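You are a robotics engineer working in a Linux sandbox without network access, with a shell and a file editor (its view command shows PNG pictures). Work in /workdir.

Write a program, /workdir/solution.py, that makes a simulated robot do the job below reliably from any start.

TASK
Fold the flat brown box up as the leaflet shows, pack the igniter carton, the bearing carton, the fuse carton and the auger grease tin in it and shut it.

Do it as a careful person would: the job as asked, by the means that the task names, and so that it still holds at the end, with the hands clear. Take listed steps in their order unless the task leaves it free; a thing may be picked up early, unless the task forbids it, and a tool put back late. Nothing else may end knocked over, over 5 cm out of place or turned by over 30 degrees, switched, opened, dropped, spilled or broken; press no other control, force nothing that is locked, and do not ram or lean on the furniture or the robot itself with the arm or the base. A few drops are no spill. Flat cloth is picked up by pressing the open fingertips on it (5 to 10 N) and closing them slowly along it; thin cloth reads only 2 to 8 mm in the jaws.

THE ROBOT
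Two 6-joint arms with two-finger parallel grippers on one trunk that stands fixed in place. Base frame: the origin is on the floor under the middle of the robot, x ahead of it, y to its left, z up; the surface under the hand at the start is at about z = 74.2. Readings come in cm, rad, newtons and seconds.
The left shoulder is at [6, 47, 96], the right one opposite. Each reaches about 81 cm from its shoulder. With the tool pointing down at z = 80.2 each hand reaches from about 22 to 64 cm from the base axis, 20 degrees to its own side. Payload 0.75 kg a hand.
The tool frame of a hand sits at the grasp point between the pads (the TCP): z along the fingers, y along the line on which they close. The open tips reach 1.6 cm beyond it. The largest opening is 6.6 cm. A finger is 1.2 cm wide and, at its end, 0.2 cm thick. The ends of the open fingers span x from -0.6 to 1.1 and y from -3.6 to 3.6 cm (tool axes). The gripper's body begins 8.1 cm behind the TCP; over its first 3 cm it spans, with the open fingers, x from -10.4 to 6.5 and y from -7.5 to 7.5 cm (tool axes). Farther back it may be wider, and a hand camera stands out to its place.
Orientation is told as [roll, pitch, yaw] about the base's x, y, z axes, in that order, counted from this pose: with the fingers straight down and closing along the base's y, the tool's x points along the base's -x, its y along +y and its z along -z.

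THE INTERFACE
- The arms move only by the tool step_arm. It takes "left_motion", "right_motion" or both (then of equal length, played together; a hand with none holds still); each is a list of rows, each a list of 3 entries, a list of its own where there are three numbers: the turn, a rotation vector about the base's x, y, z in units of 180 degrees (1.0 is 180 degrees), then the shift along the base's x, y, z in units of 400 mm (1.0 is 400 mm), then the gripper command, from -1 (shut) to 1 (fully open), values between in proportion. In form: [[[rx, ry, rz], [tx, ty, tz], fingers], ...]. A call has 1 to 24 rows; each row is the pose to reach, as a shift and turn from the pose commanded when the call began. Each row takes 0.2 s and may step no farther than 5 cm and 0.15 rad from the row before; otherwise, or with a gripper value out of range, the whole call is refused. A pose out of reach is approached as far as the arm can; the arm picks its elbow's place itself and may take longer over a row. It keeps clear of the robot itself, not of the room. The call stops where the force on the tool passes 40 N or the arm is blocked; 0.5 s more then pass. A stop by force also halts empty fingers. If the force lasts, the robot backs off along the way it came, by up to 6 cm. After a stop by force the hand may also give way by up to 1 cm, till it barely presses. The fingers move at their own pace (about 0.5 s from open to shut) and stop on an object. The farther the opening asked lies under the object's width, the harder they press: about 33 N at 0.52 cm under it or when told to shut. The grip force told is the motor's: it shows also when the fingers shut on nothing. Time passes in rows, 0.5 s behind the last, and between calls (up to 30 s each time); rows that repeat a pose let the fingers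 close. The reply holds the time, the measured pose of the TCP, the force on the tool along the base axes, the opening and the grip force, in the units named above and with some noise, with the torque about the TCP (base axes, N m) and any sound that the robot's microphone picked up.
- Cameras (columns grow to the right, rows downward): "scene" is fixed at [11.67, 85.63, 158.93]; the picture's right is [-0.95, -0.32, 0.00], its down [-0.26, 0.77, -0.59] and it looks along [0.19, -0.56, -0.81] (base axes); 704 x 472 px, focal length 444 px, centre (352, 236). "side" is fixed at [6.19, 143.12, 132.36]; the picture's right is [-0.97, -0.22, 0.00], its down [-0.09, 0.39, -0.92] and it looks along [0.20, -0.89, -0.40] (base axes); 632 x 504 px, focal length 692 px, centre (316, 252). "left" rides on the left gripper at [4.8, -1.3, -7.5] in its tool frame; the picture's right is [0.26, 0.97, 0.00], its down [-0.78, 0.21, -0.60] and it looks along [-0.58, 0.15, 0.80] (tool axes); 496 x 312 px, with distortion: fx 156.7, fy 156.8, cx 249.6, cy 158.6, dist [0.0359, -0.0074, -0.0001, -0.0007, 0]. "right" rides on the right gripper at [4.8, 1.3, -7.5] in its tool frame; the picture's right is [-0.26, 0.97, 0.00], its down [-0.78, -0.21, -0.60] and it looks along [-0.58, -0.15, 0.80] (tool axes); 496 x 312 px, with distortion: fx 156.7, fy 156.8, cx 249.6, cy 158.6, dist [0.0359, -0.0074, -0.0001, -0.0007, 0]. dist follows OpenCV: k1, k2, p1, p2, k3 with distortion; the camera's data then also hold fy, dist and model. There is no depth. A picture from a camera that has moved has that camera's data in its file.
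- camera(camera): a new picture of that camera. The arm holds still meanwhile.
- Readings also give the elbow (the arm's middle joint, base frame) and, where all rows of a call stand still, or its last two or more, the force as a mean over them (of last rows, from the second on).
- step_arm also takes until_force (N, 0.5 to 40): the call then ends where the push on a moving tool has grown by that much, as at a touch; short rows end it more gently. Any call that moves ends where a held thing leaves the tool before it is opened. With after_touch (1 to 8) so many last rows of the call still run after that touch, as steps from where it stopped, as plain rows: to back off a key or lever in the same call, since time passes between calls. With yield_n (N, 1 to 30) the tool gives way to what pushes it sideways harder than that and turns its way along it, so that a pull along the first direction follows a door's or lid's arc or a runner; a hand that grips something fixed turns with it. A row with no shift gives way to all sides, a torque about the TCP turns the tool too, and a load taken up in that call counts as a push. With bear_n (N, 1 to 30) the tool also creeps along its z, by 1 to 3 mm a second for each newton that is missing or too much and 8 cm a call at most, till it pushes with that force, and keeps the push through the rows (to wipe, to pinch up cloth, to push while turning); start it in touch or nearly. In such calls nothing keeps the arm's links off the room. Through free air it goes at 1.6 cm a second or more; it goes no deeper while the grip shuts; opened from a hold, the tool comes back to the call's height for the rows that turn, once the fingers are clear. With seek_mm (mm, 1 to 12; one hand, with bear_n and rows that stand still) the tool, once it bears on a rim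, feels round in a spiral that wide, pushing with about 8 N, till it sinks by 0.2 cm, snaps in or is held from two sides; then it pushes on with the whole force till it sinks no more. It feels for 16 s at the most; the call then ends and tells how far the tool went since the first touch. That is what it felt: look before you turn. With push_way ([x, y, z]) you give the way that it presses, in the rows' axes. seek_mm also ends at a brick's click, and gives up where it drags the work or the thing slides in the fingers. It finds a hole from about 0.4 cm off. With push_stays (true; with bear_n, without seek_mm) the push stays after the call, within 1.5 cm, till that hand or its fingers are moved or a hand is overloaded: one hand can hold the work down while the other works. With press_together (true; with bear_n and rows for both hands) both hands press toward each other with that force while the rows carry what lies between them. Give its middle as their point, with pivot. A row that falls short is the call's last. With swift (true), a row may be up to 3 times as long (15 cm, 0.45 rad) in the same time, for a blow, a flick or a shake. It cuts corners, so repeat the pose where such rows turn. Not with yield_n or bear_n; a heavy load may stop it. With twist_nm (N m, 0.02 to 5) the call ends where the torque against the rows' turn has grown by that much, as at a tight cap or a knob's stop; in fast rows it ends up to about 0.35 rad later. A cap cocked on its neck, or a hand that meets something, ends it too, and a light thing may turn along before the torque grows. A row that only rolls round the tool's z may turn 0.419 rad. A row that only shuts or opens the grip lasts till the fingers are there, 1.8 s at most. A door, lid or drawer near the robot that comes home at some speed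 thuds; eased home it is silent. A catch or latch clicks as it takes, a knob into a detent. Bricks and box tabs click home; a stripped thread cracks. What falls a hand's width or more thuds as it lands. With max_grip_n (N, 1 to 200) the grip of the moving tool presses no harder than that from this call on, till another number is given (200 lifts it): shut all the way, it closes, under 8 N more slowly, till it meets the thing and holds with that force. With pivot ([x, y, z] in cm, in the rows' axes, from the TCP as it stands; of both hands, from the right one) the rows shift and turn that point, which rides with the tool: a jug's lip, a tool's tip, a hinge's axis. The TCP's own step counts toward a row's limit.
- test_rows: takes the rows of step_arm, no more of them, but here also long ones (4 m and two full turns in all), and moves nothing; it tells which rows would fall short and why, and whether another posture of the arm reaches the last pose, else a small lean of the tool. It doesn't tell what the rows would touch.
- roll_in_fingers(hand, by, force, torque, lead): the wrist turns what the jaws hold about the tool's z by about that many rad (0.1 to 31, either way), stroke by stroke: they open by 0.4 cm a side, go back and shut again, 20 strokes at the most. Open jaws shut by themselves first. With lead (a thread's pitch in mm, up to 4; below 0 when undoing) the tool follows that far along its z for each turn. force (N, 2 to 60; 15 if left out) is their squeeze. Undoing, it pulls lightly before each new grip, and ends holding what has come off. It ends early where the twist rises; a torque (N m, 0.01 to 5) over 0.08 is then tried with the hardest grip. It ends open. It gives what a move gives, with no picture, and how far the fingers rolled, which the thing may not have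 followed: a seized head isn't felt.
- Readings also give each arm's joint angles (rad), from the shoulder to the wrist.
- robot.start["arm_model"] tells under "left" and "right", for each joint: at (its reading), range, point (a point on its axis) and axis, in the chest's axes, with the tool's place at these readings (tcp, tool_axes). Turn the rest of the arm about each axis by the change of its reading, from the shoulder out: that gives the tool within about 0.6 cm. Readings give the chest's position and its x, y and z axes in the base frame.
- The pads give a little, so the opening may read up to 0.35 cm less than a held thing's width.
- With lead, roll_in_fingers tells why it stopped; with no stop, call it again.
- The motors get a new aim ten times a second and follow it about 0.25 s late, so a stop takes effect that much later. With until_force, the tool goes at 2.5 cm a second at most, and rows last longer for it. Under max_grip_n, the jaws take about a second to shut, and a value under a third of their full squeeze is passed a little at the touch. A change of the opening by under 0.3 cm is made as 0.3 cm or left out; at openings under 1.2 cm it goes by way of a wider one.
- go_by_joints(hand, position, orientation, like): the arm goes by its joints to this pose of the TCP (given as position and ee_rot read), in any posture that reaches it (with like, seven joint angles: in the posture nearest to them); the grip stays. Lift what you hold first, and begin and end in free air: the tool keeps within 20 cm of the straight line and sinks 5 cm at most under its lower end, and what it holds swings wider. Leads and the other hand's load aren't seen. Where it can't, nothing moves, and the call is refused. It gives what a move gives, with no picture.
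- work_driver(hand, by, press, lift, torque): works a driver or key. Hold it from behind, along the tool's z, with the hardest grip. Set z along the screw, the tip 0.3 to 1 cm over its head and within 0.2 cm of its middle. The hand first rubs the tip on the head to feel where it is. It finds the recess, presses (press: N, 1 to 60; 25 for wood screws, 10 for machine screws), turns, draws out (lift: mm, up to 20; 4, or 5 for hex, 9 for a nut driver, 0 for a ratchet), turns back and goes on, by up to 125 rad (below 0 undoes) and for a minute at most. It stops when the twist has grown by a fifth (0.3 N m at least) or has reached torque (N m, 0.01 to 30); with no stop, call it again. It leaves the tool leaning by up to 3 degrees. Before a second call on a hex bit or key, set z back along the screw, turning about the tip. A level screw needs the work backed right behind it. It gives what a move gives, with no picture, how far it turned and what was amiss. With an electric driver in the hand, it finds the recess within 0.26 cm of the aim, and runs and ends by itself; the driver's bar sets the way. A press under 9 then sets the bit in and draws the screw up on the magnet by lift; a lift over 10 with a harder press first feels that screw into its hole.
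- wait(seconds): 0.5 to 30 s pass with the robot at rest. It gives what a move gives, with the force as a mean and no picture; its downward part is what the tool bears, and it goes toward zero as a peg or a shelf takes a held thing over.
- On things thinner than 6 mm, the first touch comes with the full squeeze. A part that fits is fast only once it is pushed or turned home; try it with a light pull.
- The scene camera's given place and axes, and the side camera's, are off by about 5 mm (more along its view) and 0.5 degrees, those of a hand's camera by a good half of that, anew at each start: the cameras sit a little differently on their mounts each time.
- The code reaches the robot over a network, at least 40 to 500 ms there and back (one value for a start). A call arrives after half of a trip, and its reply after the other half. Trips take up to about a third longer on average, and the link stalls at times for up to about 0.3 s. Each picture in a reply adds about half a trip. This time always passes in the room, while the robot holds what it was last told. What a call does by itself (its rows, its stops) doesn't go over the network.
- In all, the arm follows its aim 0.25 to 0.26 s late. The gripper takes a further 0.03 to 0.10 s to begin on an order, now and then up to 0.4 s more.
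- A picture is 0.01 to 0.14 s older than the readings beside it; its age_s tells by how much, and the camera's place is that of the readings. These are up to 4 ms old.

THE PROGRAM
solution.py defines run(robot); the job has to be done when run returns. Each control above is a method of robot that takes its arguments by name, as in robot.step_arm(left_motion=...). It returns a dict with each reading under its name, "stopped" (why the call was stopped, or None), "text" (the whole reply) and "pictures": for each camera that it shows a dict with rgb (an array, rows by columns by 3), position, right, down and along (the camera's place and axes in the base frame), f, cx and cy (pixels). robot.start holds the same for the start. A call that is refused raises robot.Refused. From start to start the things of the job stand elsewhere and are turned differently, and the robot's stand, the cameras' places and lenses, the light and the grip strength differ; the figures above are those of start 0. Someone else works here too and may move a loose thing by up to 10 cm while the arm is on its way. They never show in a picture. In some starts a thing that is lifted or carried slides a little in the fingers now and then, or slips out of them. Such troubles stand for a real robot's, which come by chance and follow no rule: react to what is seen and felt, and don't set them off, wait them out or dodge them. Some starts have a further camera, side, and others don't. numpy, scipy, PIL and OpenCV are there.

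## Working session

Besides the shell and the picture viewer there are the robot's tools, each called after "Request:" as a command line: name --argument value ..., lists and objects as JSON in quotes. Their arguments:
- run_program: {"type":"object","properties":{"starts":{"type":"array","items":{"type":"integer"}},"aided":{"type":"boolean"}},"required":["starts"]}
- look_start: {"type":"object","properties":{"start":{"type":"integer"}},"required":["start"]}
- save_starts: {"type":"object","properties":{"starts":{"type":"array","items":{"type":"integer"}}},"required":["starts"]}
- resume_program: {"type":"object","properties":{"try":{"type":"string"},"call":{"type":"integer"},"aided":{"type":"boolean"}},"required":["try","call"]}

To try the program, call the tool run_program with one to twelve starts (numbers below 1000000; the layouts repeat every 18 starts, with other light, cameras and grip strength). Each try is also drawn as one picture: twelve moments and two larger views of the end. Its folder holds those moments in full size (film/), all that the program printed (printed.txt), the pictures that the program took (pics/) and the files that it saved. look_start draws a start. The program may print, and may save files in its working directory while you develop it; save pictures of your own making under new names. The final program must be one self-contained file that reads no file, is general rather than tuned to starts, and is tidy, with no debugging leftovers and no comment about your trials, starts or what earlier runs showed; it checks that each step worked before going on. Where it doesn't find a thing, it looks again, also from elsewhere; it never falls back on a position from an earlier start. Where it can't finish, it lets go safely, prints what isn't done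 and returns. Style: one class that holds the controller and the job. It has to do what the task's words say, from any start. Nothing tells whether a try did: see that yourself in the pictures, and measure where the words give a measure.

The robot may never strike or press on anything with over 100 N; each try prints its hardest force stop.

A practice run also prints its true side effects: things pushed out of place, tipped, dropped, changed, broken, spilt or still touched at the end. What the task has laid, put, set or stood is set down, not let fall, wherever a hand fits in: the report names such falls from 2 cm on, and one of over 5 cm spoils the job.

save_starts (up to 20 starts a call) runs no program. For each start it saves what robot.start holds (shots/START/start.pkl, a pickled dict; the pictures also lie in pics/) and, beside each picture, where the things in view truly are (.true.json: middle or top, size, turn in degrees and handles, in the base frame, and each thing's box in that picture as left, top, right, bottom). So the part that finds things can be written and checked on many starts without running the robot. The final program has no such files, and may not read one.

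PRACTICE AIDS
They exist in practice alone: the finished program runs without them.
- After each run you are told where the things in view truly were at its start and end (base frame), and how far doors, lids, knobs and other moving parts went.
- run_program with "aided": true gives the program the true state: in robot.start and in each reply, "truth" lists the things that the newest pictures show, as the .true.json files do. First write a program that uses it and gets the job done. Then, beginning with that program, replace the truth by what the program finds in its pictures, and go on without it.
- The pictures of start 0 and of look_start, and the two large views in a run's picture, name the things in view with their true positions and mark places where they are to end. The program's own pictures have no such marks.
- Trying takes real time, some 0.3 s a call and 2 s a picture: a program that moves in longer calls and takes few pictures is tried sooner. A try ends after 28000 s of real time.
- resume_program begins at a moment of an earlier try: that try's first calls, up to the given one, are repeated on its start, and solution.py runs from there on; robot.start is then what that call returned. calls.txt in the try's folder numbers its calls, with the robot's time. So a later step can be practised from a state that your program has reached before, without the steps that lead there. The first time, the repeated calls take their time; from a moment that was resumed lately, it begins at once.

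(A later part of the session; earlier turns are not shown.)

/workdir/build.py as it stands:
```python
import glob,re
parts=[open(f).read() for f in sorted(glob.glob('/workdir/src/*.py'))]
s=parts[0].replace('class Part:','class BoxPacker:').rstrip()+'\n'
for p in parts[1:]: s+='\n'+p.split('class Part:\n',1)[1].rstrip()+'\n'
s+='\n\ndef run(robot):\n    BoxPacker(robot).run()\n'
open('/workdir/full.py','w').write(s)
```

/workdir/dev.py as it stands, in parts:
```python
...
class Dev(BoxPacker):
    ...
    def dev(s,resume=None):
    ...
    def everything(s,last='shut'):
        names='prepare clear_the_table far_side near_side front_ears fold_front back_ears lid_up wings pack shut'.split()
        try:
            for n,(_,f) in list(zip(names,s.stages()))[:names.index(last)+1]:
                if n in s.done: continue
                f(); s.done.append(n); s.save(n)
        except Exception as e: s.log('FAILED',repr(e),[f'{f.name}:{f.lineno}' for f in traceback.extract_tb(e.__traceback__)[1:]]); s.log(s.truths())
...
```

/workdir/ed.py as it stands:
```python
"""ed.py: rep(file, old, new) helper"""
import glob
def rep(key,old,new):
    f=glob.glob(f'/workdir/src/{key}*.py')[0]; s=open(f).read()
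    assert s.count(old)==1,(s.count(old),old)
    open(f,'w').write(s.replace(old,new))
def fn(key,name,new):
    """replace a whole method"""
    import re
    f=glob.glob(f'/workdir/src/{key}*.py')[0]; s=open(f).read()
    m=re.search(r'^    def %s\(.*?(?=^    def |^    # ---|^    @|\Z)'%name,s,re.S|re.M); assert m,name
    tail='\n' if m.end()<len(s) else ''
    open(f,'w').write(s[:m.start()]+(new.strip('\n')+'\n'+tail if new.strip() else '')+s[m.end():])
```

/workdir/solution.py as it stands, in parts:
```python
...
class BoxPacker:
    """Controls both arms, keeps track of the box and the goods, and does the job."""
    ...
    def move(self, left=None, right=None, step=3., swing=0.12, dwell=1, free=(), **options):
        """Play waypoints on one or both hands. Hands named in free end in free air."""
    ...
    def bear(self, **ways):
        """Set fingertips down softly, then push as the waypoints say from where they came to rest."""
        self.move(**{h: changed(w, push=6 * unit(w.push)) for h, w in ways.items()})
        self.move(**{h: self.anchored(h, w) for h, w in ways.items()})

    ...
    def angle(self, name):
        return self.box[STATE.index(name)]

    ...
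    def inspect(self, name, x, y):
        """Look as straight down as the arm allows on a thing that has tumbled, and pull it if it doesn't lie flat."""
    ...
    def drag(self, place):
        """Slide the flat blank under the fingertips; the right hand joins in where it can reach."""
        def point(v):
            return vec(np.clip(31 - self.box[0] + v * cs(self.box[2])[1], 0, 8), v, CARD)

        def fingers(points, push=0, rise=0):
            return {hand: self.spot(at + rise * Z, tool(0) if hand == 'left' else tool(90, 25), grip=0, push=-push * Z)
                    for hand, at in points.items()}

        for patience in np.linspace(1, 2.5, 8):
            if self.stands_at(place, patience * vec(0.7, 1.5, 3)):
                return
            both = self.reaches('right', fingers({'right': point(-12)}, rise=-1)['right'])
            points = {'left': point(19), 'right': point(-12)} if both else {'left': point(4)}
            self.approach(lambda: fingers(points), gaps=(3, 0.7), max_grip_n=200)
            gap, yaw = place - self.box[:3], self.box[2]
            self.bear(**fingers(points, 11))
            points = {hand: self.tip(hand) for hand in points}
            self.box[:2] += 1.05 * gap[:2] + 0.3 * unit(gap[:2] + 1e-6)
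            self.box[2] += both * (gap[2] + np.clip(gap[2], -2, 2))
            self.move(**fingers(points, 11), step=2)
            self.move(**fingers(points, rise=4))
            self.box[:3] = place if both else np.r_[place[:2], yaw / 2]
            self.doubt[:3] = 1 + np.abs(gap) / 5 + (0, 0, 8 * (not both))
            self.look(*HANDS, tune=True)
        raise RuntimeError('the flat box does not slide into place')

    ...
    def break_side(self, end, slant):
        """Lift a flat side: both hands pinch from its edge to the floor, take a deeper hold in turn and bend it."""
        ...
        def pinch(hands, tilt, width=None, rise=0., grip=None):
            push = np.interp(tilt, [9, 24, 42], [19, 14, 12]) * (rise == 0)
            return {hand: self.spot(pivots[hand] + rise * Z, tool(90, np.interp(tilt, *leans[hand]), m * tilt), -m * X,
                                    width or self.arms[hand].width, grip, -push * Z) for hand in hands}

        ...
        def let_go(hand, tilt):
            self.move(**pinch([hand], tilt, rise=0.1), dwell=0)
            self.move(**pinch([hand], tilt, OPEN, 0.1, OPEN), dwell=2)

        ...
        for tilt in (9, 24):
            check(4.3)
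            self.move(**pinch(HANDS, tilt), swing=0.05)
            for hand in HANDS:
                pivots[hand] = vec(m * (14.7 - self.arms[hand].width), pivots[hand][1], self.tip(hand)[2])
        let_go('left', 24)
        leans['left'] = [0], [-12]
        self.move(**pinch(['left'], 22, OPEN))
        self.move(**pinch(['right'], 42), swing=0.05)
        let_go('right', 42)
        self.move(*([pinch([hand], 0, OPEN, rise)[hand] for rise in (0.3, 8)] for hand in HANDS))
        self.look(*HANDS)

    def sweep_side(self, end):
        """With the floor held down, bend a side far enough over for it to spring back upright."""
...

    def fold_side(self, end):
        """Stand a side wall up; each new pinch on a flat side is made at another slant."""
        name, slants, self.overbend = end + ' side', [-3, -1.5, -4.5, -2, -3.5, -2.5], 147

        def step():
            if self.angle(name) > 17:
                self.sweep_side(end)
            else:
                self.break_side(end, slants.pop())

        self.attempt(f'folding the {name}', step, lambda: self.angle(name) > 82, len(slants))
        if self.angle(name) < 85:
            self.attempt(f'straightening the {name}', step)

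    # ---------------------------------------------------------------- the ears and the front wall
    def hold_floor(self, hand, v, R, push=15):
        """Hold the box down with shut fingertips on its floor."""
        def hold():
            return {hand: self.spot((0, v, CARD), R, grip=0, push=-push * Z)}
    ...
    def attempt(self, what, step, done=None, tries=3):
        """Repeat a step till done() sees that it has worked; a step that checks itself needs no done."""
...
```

```bash
cd /workdir; cat runs/095_start151/log.txt | cut -c1-200; cat tx.py; python3 tx.py 095_start151 62 70 l;  python3 tx.py 095_start151 172 190
```

```text
resume None 0.012
== prepare saved 12 clock None real 19
== clear_the_table saved 60 clock None real 76
   >> 68 stopped in row 6 (left hand): the force on the tool passed its limit at 40 N (the readings are from after the stop); the commanded pose is now the measured one
TROUBLE 68 stopped in row 6 (left hand): the force on the tool passed its limit at 40 N (the readings ['<lambda>:1793', 'drag:1247', 'move:341', 'play:66', 'play:384'] x=31.6 y=18.1 yaw=4.79
#77 recover 31.2 18.6 4.7 e[-0.4  0.2 -0.4] q=0.77
#91 drag 32.7 8.1 -1.3 e[-0.4  0.2 -0.2] q=0.97
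#108 calibrate 32.6 8.0 -1.3 e[-0.5  0.1 -0.2] q=0.98
#141 break_side 32.4 7.7 -0.7 e[-0.4  0.1 -0.4] q=0.91 fS=21
#165 sweep_side 32.1 8.0 -0.8 e[-0.5  0.2  0. ] q=0.90 fS=91 fFE=-24 fBE=-22
== far_side saved 165 clock None real 220
#179 carry 40.1 2.9 6.1 e[-0.4  0.  -0.1] q=0.93
   >> 188 stopped in row 3 (left hand): the force on the tool passed its limit at 40 N (the readings are from after the stop); the commanded pose is now the measured one
TROUBLE 188 stopped in row 3 (left hand): the force on the tool passed its limit at 40 N (the readings ['step:1381', 'break_side:1300', 'shut:1286', 'move:341', 'play:66', 'play:384'] x=40.4 y=2.8 yaw
#197 recover 40.6 3.0 6.6 e[-0.4  0.  -0.3] q=0.92 nS=7~8(0?)
#201 approach 40.6 3.0 6.5 e[-0.4 -0.  -0.4] q=0.95 nS=1
   >> 222 stopped in row 1 (right hand): the held thing left the tool; the commanded pose is now the measured one
#230 break_side 40.5 2.8 6.5 e[-0.5  0.1 -0.4] q=0.97 nS=16~3(18?)
   >> 241 stopped in row 2 (right hand): the force on the tool passed its limit at 46 N (the readings are from after the stop); the commanded pose is now the measured one
TROUBLE 241 stopped in row 2 (right hand): the force on the tool passed its limit at 46 N (the reading ['step:1381', 'break_side:1305', 'move:341', 'play:66', 'play:384'] x=40.8 y=2.8 yaw=6.96 fS=89.5
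#250 recover 40.9 2.7 5.7 e[-0.4  0.  -0.2] q=0.96
TROUBLE 259 the near side slipped from the fingers ['step:1381', 'break_side:1301'] x=40.7 y=2.6 yaw=5.36 fS=89.5 fFE=-23.3 fBE=-23.3 nS=15
#268 recover 40.5 2.6 5.5 e[-0.4  0.  -0.3] q=0.97 nS=12~4(16?)
   >> 287 stopped in row 5 (right hand): the force on the tool passed its limit at 48 N (the readings are from after the stop); the commanded pose is now the measured one
TROUBLE 287 stopped in row 5 (right hand): the force on the tool passed its limit at 48 N (the reading ['step:1381', 'break_side:1309', 'move:341', 'play:66', 'play:384'] x=41.1 y=2.5 yaw=5.07 fS=89.5
#296 recover 41.1 2.6 5.1 e[-0.4  0.   0.1] q=0.96 nS=16~3(20?)
#310 carry 40.5 2.8 6.3 e[-0.4  0.1 -0.3] q=0.99
TROUBLE 329 the near side slipped from the fingers ['step:1381', 'break_side:1308'] x=40.5 y=2.6 yaw=6.67 fS=89.7 fFE=-23.2 fBE=-23.3 nS=44.3
#338 recover 40.6 2.8 6.6 e[-0.4  0.  -0.3] q=0.98 nS=19(21?)
FAILED RuntimeError('folding the near side did not succeed') ['<lambda>:1801', 'fold_side:1383', 'attempt:1779']
x=41 y=2.8 yaw=6.96 fS=89.6 fFE=-23.2 fBE=-23.3 nS=21.4
import sys,glob,re
d=sorted(glob.glob(f'/workdir/runs/{sys.argv[1]}'))[-1]; a,b=int(sys.argv[2]),int(sys.argv[3]); hands=sys.argv[4] if len(sys.argv)>4 else 'lr'
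last=None
for l in open(d+'/texts.txt'):
    m=re.match(r"(\d+) (\S+) (\S+) (\{.*\}) ?(.*)",l)
    if not m or not a<=int(m[1])<=b or m[2]=='camera': continue
    H=eval(m[4]); T=dict(x.split('=') for x in m[5].split()); ch=' '.join(f'{k}={v}' for k,v in T.items() if not last or last.get(k)!=v); last=T
    print(m[1],m[3][:9],*[h[0].upper()+' %.1f %.1f %.1f'%tuple(v[0])+' F%d,%d,%d'%tuple(v[1])+' w%.2f'%v[2] for h,v in H.items() if h[0] in hands],ch)
65 play L 3.7 18.9 0.9 F2,1,2 w0.00 x=30.8 y=24.1 yaw=9.09
66 play L 3.6 19.0 0.2 F0,-2,10 w0.00 
67 play L 3.6 19.0 0.2 F-1,-2,19 w0.00 
68 play L -0.8 31.1 0.2 F3,-3,4 w1.04 x=31.6 y=18.1 yaw=4.79
69 play L -0.5 31.2 0.8 F3,-2,-4 w2.50 y=18.4 yaw=5.07
70 play L -0.6 31.2 0.8 F3,-2,-3 w2.50 
172 play L 9.2 2.1 2.5 F-5,5,2 w0.18 R -10.3 -6.5 21.9 F2,2,-1 w6.60 x=40.5 y=2.9 yaw=6.17 fS=106 fFE=-23.3 fBE=-23.3
173 play L 9.2 2.0 2.6 F1,-1,-1 w4.46 R -10.3 -6.4 21.9 F2,2,-1 w6.60 fS=89.9
174 play L 9.6 1.8 6.7 F1,1,-3 w4.46 R -10.3 -6.5 21.9 F1,2,-1 w6.60 
175 play L 1.6 14.9 22.1 F4,-4,1 w6.56 R -2.2 -11.7 22.2 F-4,-4,-1 w6.60 
180 play L -9.4 5.9 4.4 F0,-2,1 w6.56 R -9.0 -6.0 4.2 F1,1,2 w6.60 
184 play L -9.0 6.0 1.8 F0,0,1 w6.56 R -9.0 -5.9 1.9 F0,1,2 w6.60 
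185 play L -9.0 6.0 0.8 F0,0,1 w6.56 R -9.1 -6.0 0.9 F-1,-2,2 w6.60 
186 play L -9.0 6.0 0.5 F-1,4,15 w6.56 R -9.2 -6.0 0.3 F-2,-3,15 w6.60 fS=89.8
187 play L -9.0 6.1 0.4 F1,-3,20 w6.54 R -9.2 -6.0 0.3 F5,6,21 w6.59 y=2.8
188 play L -9.1 6.1 0.5 F-3,1,1 w5.84 R -9.4 -6.1 0.4 F0,0,0 w5.76 x=40.4 fS=89.7
189 play L -9.0 5.8 1.3 F0,0,-1 w6.60 R -9.6 -5.9 0.4 F-1,-1,4 w4.24 x=40.8 y=3 yaw=6.96
190 play L -9.0 5.7 1.4 F0,1,-2 w6.60 R -9.4 -5.7 1.7 F1,2,-2 w5.69 x=41
```

```bash
cd /workdir; python3 tx.py 095_start151 203 262; python3 tx.py 095_start151 274 288;  python3 tx.py 095_start151 316 329
```

```text
203 play L -9.1 6.1 0.8 F0,0,2 w6.60 R -9.1 -5.9 1.2 F-2,-2,2 w6.59 x=41 y=3 yaw=6.96 fS=89.7 fFE=-23.3 fBE=-23.3
204 play L -9.1 6.0 0.6 F-1,3,19 w6.60 R -9.2 -6.0 0.4 F-4,-9,17 w6.60 
205 play L -9.1 6.1 0.5 F4,-4,16 w6.53 R -9.3 -6.1 0.3 F5,6,21 w6.54 
206 play L -9.7 6.1 0.4 F-1,-2,22 w5.35 R -9.7 -6.2 0.3 F-1,6,18 w5.78 x=40.6 y=2.9 yaw=6.67 fS=89.6
207 play L -10.0 6.1 0.4 F-6,0,25 w5.31 R -9.8 -6.2 0.3 F0,4,16 w5.67 yaw=6.17 nS=9.1
208 play L -9.8 6.2 0.4 F-4,-3,24 w6.50 R -9.8 -6.2 0.3 F-1,1,20 w5.65 y=2.8 nS=8.7
209 play L -9.7 6.1 0.5 F-1,-2,5 w6.60 R -9.8 -6.3 0.3 F-2,-1,23 w5.64 x=40.7
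210 play L -9.8 6.1 0.5 F5,-3,27 w6.53 R -9.8 -6.3 0.3 F-2,1,21 w5.64 x=40.6
211 play L -10.5 6.1 0.4 F-1,-4,25 w5.55 R -9.8 -6.3 0.2 F-2,-1,22 w5.64 y=2.9 nS=8.5
212 play L -10.6 6.1 0.4 F-2,-2,26 w5.39 R -9.8 -6.2 0.3 F-2,-1,26 w6.50 x=40.5 y=3 yaw=6.96
213 play L -10.2 6.1 0.5 F1,-3,23 w4.61 R -9.8 -6.2 0.5 F1,2,4 w6.60 
214 play L -10.2 6.1 0.5 F0,-4,24 w4.60 R -9.9 -6.4 0.3 F7,11,15 w6.50 
215 play L -10.2 6.2 0.4 F2,-3,21 w4.59 R -10.3 -6.5 0.4 F1,3,22 w4.75 
216 play L -10.8 6.1 0.4 F-7,4,22 w4.58 R -10.9 -6.6 0.3 F-6,-3,22 w4.58 nS=12.3
217 play L -10.7 6.2 0.5 F-7,4,21 w4.54 R -10.8 -6.6 0.4 F-6,-7,23 w4.58 x=40.6 nS=26.9
218 play L -10.8 6.2 0.5 F-3,0,2 w4.53 R -10.7 -6.6 0.4 F-6,-6,24 w4.58 nS=27
219 play L -10.2 6.1 0.5 F4,-4,-1 w6.60 R -10.8 -6.6 0.3 F-6,-6,24 w4.55 x=40.7 y=2.9 yaw=6.17 nS=26.3
220 play L -10.1 6.6 0.4 F-1,5,26 w6.42 R -10.8 -6.6 0.3 F-5,-5,21 w4.55 
221 play L -10.1 6.6 0.4 F-1,5,26 w6.42 R -10.6 -6.7 0.3 F-5,-8,20 w4.55 nS=43.9
222 play L -10.2 6.6 0.4 F-1,3,6 w6.56 R -10.4 -6.6 0.3 F2,1,-1 w4.11 nS=18.5
223 play L -10.1 6.5 0.4 F-2,1,11 w6.52 R -10.0 -6.4 0.6 F-2,-1,-1 w4.11 x=40.8 yaw=6.67
224 play L -10.0 6.6 0.4 F-1,1,14 w6.50 R -9.5 -6.2 1.5 F4,4,-2 w6.60 
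225 play L -9.6 5.5 9.4 F1,1,-3 w6.60 R -9.5 -6.0 9.1 F0,0,-3 w6.60 x=41 y=2.7 yaw=6.96
226 play L 2.4 14.5 22.6 F1,0,-2 w6.60 R -1.7 -11.7 23.0 F-1,0,-2 w6.60 
231 play L -9.3 5.9 4.5 F1,-2,2 w6.60 R -9.1 -6.2 4.6 F0,1,2 w6.60 
235 play L -9.2 6.1 1.6 F-1,1,1 w6.60 R -9.3 -6.0 1.8 F0,1,2 w6.60 
236 play L -9.1 6.0 0.9 F0,2,1 w6.60 R -9.3 -5.9 0.9 F-2,-2,2 w6.60 
237 play L -9.1 6.0 0.4 F0,1,10 w6.60 R -9.2 -6.0 0.3 F-1,-2,9 w6.57 
238 play L -9.1 6.0 0.4 F3,-6,20 w6.60 R -9.2 -5.9 0.3 F7,8,20 w6.57 
239 play L -9.1 6.1 0.4 F2,-3,17 w5.45 R -9.4 -6.1 0.2 F4,4,18 w5.40 x=40.7 yaw=6.17 nS=18.6
240 play L -9.3 6.1 0.4 F0,-4,21 w5.36 R -9.6 -6.2 0.3 F0,-1,20 w5.24 fS=89.5 nS=27.6
241 play L -9.3 6.1 0.4 F-1,0,7 w5.25 R -9.4 -6.2 0.3 F-1,0,3 w6.16 x=40.8 y=2.8 yaw=6.96 nS=27.9
242 play L -9.1 5.7 1.8 F1,-3,-2 w6.56 R -9.3 -6.2 0.3 F0,-1,0 w5.88 x=41.2 y=2.6 yaw=5.86 nS=19.6
243 play L -9.1 5.7 1.8 F1,-3,-2 w6.56 R -9.0 -6.0 1.2 F2,3,-3 w6.58 x=41.3 y=2.7 yaw=5.88
244 play L -8.0 6.5 9.7 F0,0,-2 w6.56 R -9.1 -6.0 1.2 F2,2,-3 w6.58 
245 play L -8.0 6.5 9.8 F0,1,-2 w6.56 R -8.2 -9.4 8.4 F3,3,-2 w6.58 
246 play L 2.2 14.4 23.1 F0,0,-3 w6.56 R -1.5 -11.6 22.6 F1,1,-2 w6.58 
251 play L -8.9 6.0 4.6 F1,-1,2 w6.56 R -9.2 -6.2 4.5 F0,-1,3 w6.58 
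255 play L -9.2 6.0 1.9 F1,-1,1 w6.56 R -9.1 -5.8 2.0 F-1,-4,2 w6.58 
256 play L -9.2 5.9 0.9 F0,-1,2 w6.56 R -9.2 -6.0 0.9 F0,1,1 w6.58 
257 play L -9.1 6.0 0.7 F-2,3,20 w6.57 R -9.3 -6.1 0.5 F-6,-14,19 w6.60 
258 play L -9.2 6.0 0.6 F5,-5,22 w6.48 R -9.2 -6.3 0.5 F7,9,17 w6.48 
259 play L -10.3 6.0 0.5 F-3,-4,25 w4.85 R -10.1 -6.3 0.4 F-4,5,24 w5.14 x=40.7 y=2.6 yaw=5.36 nS=15
260 play L -9.6 6.3 0.8 F1,-1,-2 w6.38 R -10.2 -6.3 0.3 F-2,8,20 w5.08 yaw=5.07 nS=16.1
261 play L -9.6 6.3 0.9 F0,-1,-3 w6.38 R -9.6 -6.7 0.6 F1,2,-3 w6.54 x=40.9 yaw=5.86
262 play L -9.8 7.1 9.1 F0,-2,-1 w6.38 R -9.6 -6.7 0.7 F1,2,-2 w6.54 
274 play L -9.0 6.0 0.8 F-2,4,1 w6.38 R -9.2 -6.0 0.9 F-2,-2,2 w6.54 x=40.9 y=2.6 yaw=5.86 fS=89.5 fFE=-23.3 fBE=-23.3 nS=16.1
275 play L -8.9 5.9 0.4 F-1,2,14 w6.37 R -9.1 -6.1 0.3 F-2,-6,9 w6.50 
276 play L -8.9 5.9 0.5 F-1,-2,24 w6.38 R -9.3 -6.0 0.2 F5,12,14 w6.60 
277 play L -9.0 6.0 0.4 F2,-3,17 w5.60 R -9.3 -6.2 0.2 F3,4,17 w5.53 y=2.5 nS=16.2
278 play L -9.1 5.9 0.4 F-1,-1,24 w5.53 R -9.5 -6.3 0.2 F1,3,16 w5.39 nS=24.7
279 play L -9.1 6.0 0.4 F0,-2,24 w5.52 R -9.5 -6.2 0.2 F3,5,22 w6.56 y=2.6 yaw=5.88 nS=24.8
280 play L -9.1 6.0 0.4 F0,-1,24 w5.52 R -9.5 -6.2 0.3 F1,1,2 w6.56 nS=24.9
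281 play L -9.1 6.0 0.4 F0,-4,22 w5.52 R -9.5 -6.2 0.3 F7,12,16 w6.60 
282 play L -9.2 6.0 0.4 F1,0,24 w5.52 R -9.4 -6.6 0.4 F7,3,17 w4.46 y=2.5 yaw=5.86 nS=25
283 play L -9.1 5.9 0.5 F-1,-1,25 w6.54 R -9.4 -6.6 0.3 F5,3,19 w4.38 nS=25.2
284 play L -9.1 6.0 0.4 F0,-2,4 w6.56 R -9.4 -6.6 0.3 F4,1,21 w4.37 nS=25.3
285 play L -9.0 5.8 0.4 F3,-6,23 w6.60 R -9.4 -6.6 0.3 F5,5,18 w4.35 
286 play L -8.8 5.9 0.5 F3,-2,20 w5.29 R -9.5 -6.6 0.4 F6,3,19 w4.32 x=40.8 nS=25.5
287 play L -9.1 5.9 0.5 F0,-1,0 w4.67 R -10.4 -6.7 0.3 F2,1,2 w4.66 x=41.1 yaw=5.07 nS=35.6
288 play L -9.0 5.7 1.4 F1,-1,-2 w6.18 R -10.3 -6.7 0.3 F1,0,1 w4.69 x=41.2 y=2.4 yaw=4.79 nS=25.4
316 play L -9.0 5.9 1.0 F-1,4,1 w6.56 R -9.1 -5.8 1.1 F1,0,2 w6.60 x=40.9 y=2.7 yaw=6.67 fS=89.9 fFE=-23.2 fBE=-23.3 nS=19.9
317 play L -9.1 5.9 0.5 F-3,11,15 w6.54 R -9.3 -6.1 0.3 F-1,-4,17 w6.60 
318 play L -9.1 6.0 0.4 F3,-4,20 w6.50 R -9.3 -6.2 0.3 F6,8,20 w6.53 x=40.8 fS=89.8
319 play L -9.4 6.0 0.4 F0,-4,25 w5.22 R -9.8 -6.3 0.3 F-1,1,19 w5.61 x=40.4 y=2.6 yaw=6.17 fS=89.7
320 play L -9.7 6.0 0.4 F-4,0,19 w5.14 R -9.8 -6.4 0.2 F0,6,16 w5.04 nS=30
321 play L -9.6 6.1 0.4 F-4,2,19 w5.12 R -9.8 -6.3 0.3 F-1,4,23 w6.52 x=40.5 yaw=6.96 nS=30.2
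322 play L -9.6 6.1 0.4 F-5,1,19 w5.12 R -9.6 -6.3 0.4 F-1,2,4 w6.60 nS=30.3
323 play L -9.6 6.1 0.4 F-4,2,21 w5.12 R -9.6 -6.4 0.3 F5,7,18 w6.58 
324 play L -9.6 6.0 0.5 F-3,2,21 w5.12 R -9.5 -6.8 0.3 F3,4,17 w4.35 yaw=6.17 nS=30.4
325 play L -9.5 5.9 0.5 F-2,0,27 w6.50 R -9.5 -6.8 0.3 F3,4,18 w4.30 x=40.6 y=2.5 nS=30.5
326 play L -9.4 6.0 0.4 F-1,-2,5 w6.60 R -9.5 -6.8 0.4 F1,2,21 w4.29 
327 play L -9.5 6.0 0.5 F4,-6,25 w6.54 R -9.5 -6.8 0.4 F2,5,19 w4.30 
328 play L -10.0 6.0 0.4 F0,-3,23 w5.98 R -9.5 -6.8 0.4 F2,3,19 w4.28 x=40.5
329 play L -9.2 6.1 0.3 F5,-5,15 w4.19 R -10.3 -6.9 0.2 F-7,-5,22 w4.18 y=2.6 yaw=6.67 nS=44.3
```

```bash
cd /workdir; for d in runs/07[0-9]_* runs/08[0-3]_* runs/095_*; do [ -f $d/log.txt ] && echo "$(basename $d) $(grep -E ' (break_side|sweep_side) |TROUBLE.*_side' $d/log.txt | sed -E 's/^#[0-9]+ (b|s)[a-z_]+ .*q=[0-9.]+/\1/; s/ [fn][FB]E=[^ ]+//g; s/^TROUBLE [0-9]+ (.{12}).*/T(\1)/; s/ [A-Z]+=[^ ]+//g' | tr '\n' '|')"; done | grep '|' | cut -c1-170; grep -h "force on the tool passed" runs/07[0-9]_*/log.txt runs/08[0-3]_*/log.txt | grep TROUBLE | sed -E 's/.*\((left|right) hand\).* at ([0-9]+) N.*\[(.*), .move.*/\1 \2 \3/' | cut -c1-100
```

```text
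071_start0 b fS=20|s fS=87|b nS=26|s nS=84|
071_start14 b fS=22|s fS=87|b nS=20|s nS=87|
071_start3 b fS=21|s fS=88|b nS=25|s nS=89|
071_start7 b fS=20|s fS=88|b nS=26|s nS=93|
073_start1 b fS=23|s fS=88|b nS=26|s nS=86|
073_start10 b fS=22|s fS=83|T(stopped in r)|T(a hand fell )|b nS=35|s nS=94|
073_start11 b fS=11|T(the far side)|b fS=33|s fS=84|b nS=25|s nS=92|
073_start12 b fS=9|b fS=28|s fS=85|b nS=26|s nS=92|
073_start2 b fS=22|s fS=89|b nS=27|s nS=84|
073_start5 b fS=8|b fS=25|s fS=89|b nS=25|s nS=84|
073_start6 b fS=22|s fS=88|b nS=27|s nS=85|
073_start8 b fS=10|T(the far side)|b fS=32|s fS=87|b nS=25|s nS=86|
074_start13 b fS=23|s fS=84|b nS=24|s nS=83|
074_start15 b fS=24|s fS=87|b nS=25|s nS=85|
074_start16 b fS=24|s fS=85|b nS=29|s nS=85|
074_start17 b fS=22|s fS=87|b nS=15|b nS=29|s nS=86|
074_start4 b|b|b fS=21|s fS=88|b nS=28|s nS=86|
074_start9 b fS=8|T(the far side)|b fS=29|s fS=88|b nS=27|s nS=87|
076_start18 b fS=24|s fS=87|b nS=24|s nS=90|
076_start19 b fS=9|T(the far side)|b fS=29|s fS=86|b nS=23|s nS=85|
076_start20 b fS=22|s fS=89|b nS=24|s nS=86|
076_start21 b fS=23|s fS=89|b nS=27|s nS=86|
076_start22 b fS=23|s fS=88|b nS=24|s nS=87|
076_start23 b fS=8|b fS=12|b fS=30|s fS=88|b nS=25|s nS=83|
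076_start24 b fS=22|s fS=88|b nS=26|s nS=84|
076_start25 b fS=23|s fS=89|b nS=28|s nS=88|
076_start26 b fS=25|s fS=87|b nS=25|s nS=87|
076_start27 b fS=21|s fS=89|b nS=27|s nS=86|
076_start28 b fS=21|s fS=88|T(stopped in r)|b nS=18|s nS=87|
076_start29 b fS=10|b fS=14|b fS=34|s fS=87|b nS=7|b nS=26|s nS=86|
081_start110 b fS=11|T(the far side)|b fS=32|s fS=86|b nS=25|s nS=87|
081_start112 b fS=23|s fS=84|b nS=25|s nS=83|
081_start120 b fS=21|s fS=83|b nS=26|s nS=85|
081_start121 b fS=23|s fS=89|b nS=27|s nS=84|
081_start122 b fS=23|s fS=85|b nS=27|s nS=88|
081_start123 b fS=22|s fS=88|b nS=25|s nS=90|
081_start124 b fS=19|s fS=84|b nS=25|s nS=86|
081_start125 b fS=22|s fS=85|b nS=27|s nS=83|
081_start126 b fS=25|s fS=88|b nS=26|s nS=85|
081_start127 b fS=22|s fS=84|b nS=25|s nS=84|
081_start128 b fS=8|b fS=25|s fS=89|b nS=25|s nS=87|
081_start129 b fS=22|s fS=88|T(stopped in r)|T(stopped in r)|b nS=36|s nS=88|
083_start127 b fS=23|s fS=90|b nS=25|s nS=90|
083_start130 b fS=22|s fS=89|b nS=25|s nS=90|
083_start131 b fS=8|b fS=27|s fS=88|b nS=28|s nS=89|
083_start132 b fS=20|s fS=89|b nS=27|s nS=91|
083_start133 b fS=22|s fS=89|b nS=11|b nS=28|s nS=89|
083_start134 b fS=22|s fS=88|b nS=26|s nS=90|
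083_start135 b fS=21|s fS=89|b nS=27|s nS=89|
083_start136 b fS=23|s fS=88|b nS=26|s nS=87(90)|
083_start137 b fS=22|s fS=89|b nS=27|s nS=89|
083_start139 b fS=19|s fS=89|b nS=26|s nS=88|
083_start140 b fS=23|s fS=89|b nS=24|s nS=88|
095_start141 b fS=22|s fS=89|b nS=26|s nS=89|
095_start145 b fS=24|s fS=89|b nS=26|s nS=90|
095_start149 b fS=21|s fS=88|b nS=25|s nS=88~9|
095_start150 b fS=19|s fS=89|b nS=25|s nS=89|
095_start151 b fS=21|s fS=91|T(stopped in r)|b nS=16~3(18?)|T(stopped in r)|T(the near sid)|T(stopped in r)|T(the near sid)|
left 49 'bend_both:1107', 'bend_ear:1082', 'approach:350'
left 43 'bend_both:1107', 'bend_ear:1082', 'approach:350'
right 40 'step:1085', 'break_side:1022', 'let_go:1001'
right 48 'shut_lid:1422'
left 40 'step:1129', 'break_side:1055', 'shut:1041'
right 40 'step:1256', 'break_side:1187', 'let_go:1165'
left 43 'step:1256', 'break_side:1180'
```

```bash
cd /workdir; python3 - <<'E'
from ed import *
rep('4',"self.bear(**fingers(points, 11))","self.bear(**fingers(points, 9))")
rep('4',"self.move(**fingers(points, 11), step=2)","self.move(**fingers(points, 9), step=2)")
fn('4','fold_side','''    def fold_side(self, end):
        """Stand a side wall up; each new pinch is made at another slant, and a low side is swept only once."""
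        name, self.overbend = end + ' side', 147
        slants, least = [-3, -1.5, -4.5, -2, -3.5, -2.5] * 2, 11

        def step():
            nonlocal least
            if self.angle(name) > least:
                least = 19
                self.sweep_side(end)
            else:
                least = 11
                self.break_side(end, slants.pop())

        self.attempt(f'folding the {name}', step, lambda: self.angle(name) > 82, len(slants) - 1)
        if self.angle(name) < 85:
            self.attempt(f'straightening the {name}', step)
''')
E
python3 build.py
cat > lshim.py <<'E'
import sys; sys.path.insert(0,'/workdir')
from dev import *
import inspect,textwrap,full
src=textwrap.dedent(inspect.getsource(BoxPacker.break_side)).replace("pinch(['right'], 42)","pinch(['right'], LOW)").replace("let_go('right', 42)","let_go('right', LOW)")
ns=dict(vars(full)); exec(src,ns)
def brk(s,end,slant):
    ns['LOW']=42 if end in s.__dict__.setdefault('broken',set()) else (31 if end=='far' else 26); s.broken.add(end); ns['break_side'](s,end,slant)
Dev.break_side=brk
def run(robot):
    Dev(robot).dev('auto').everything('near_side')
E
cp lshim.py solution.py
```

```text
(no output)
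```

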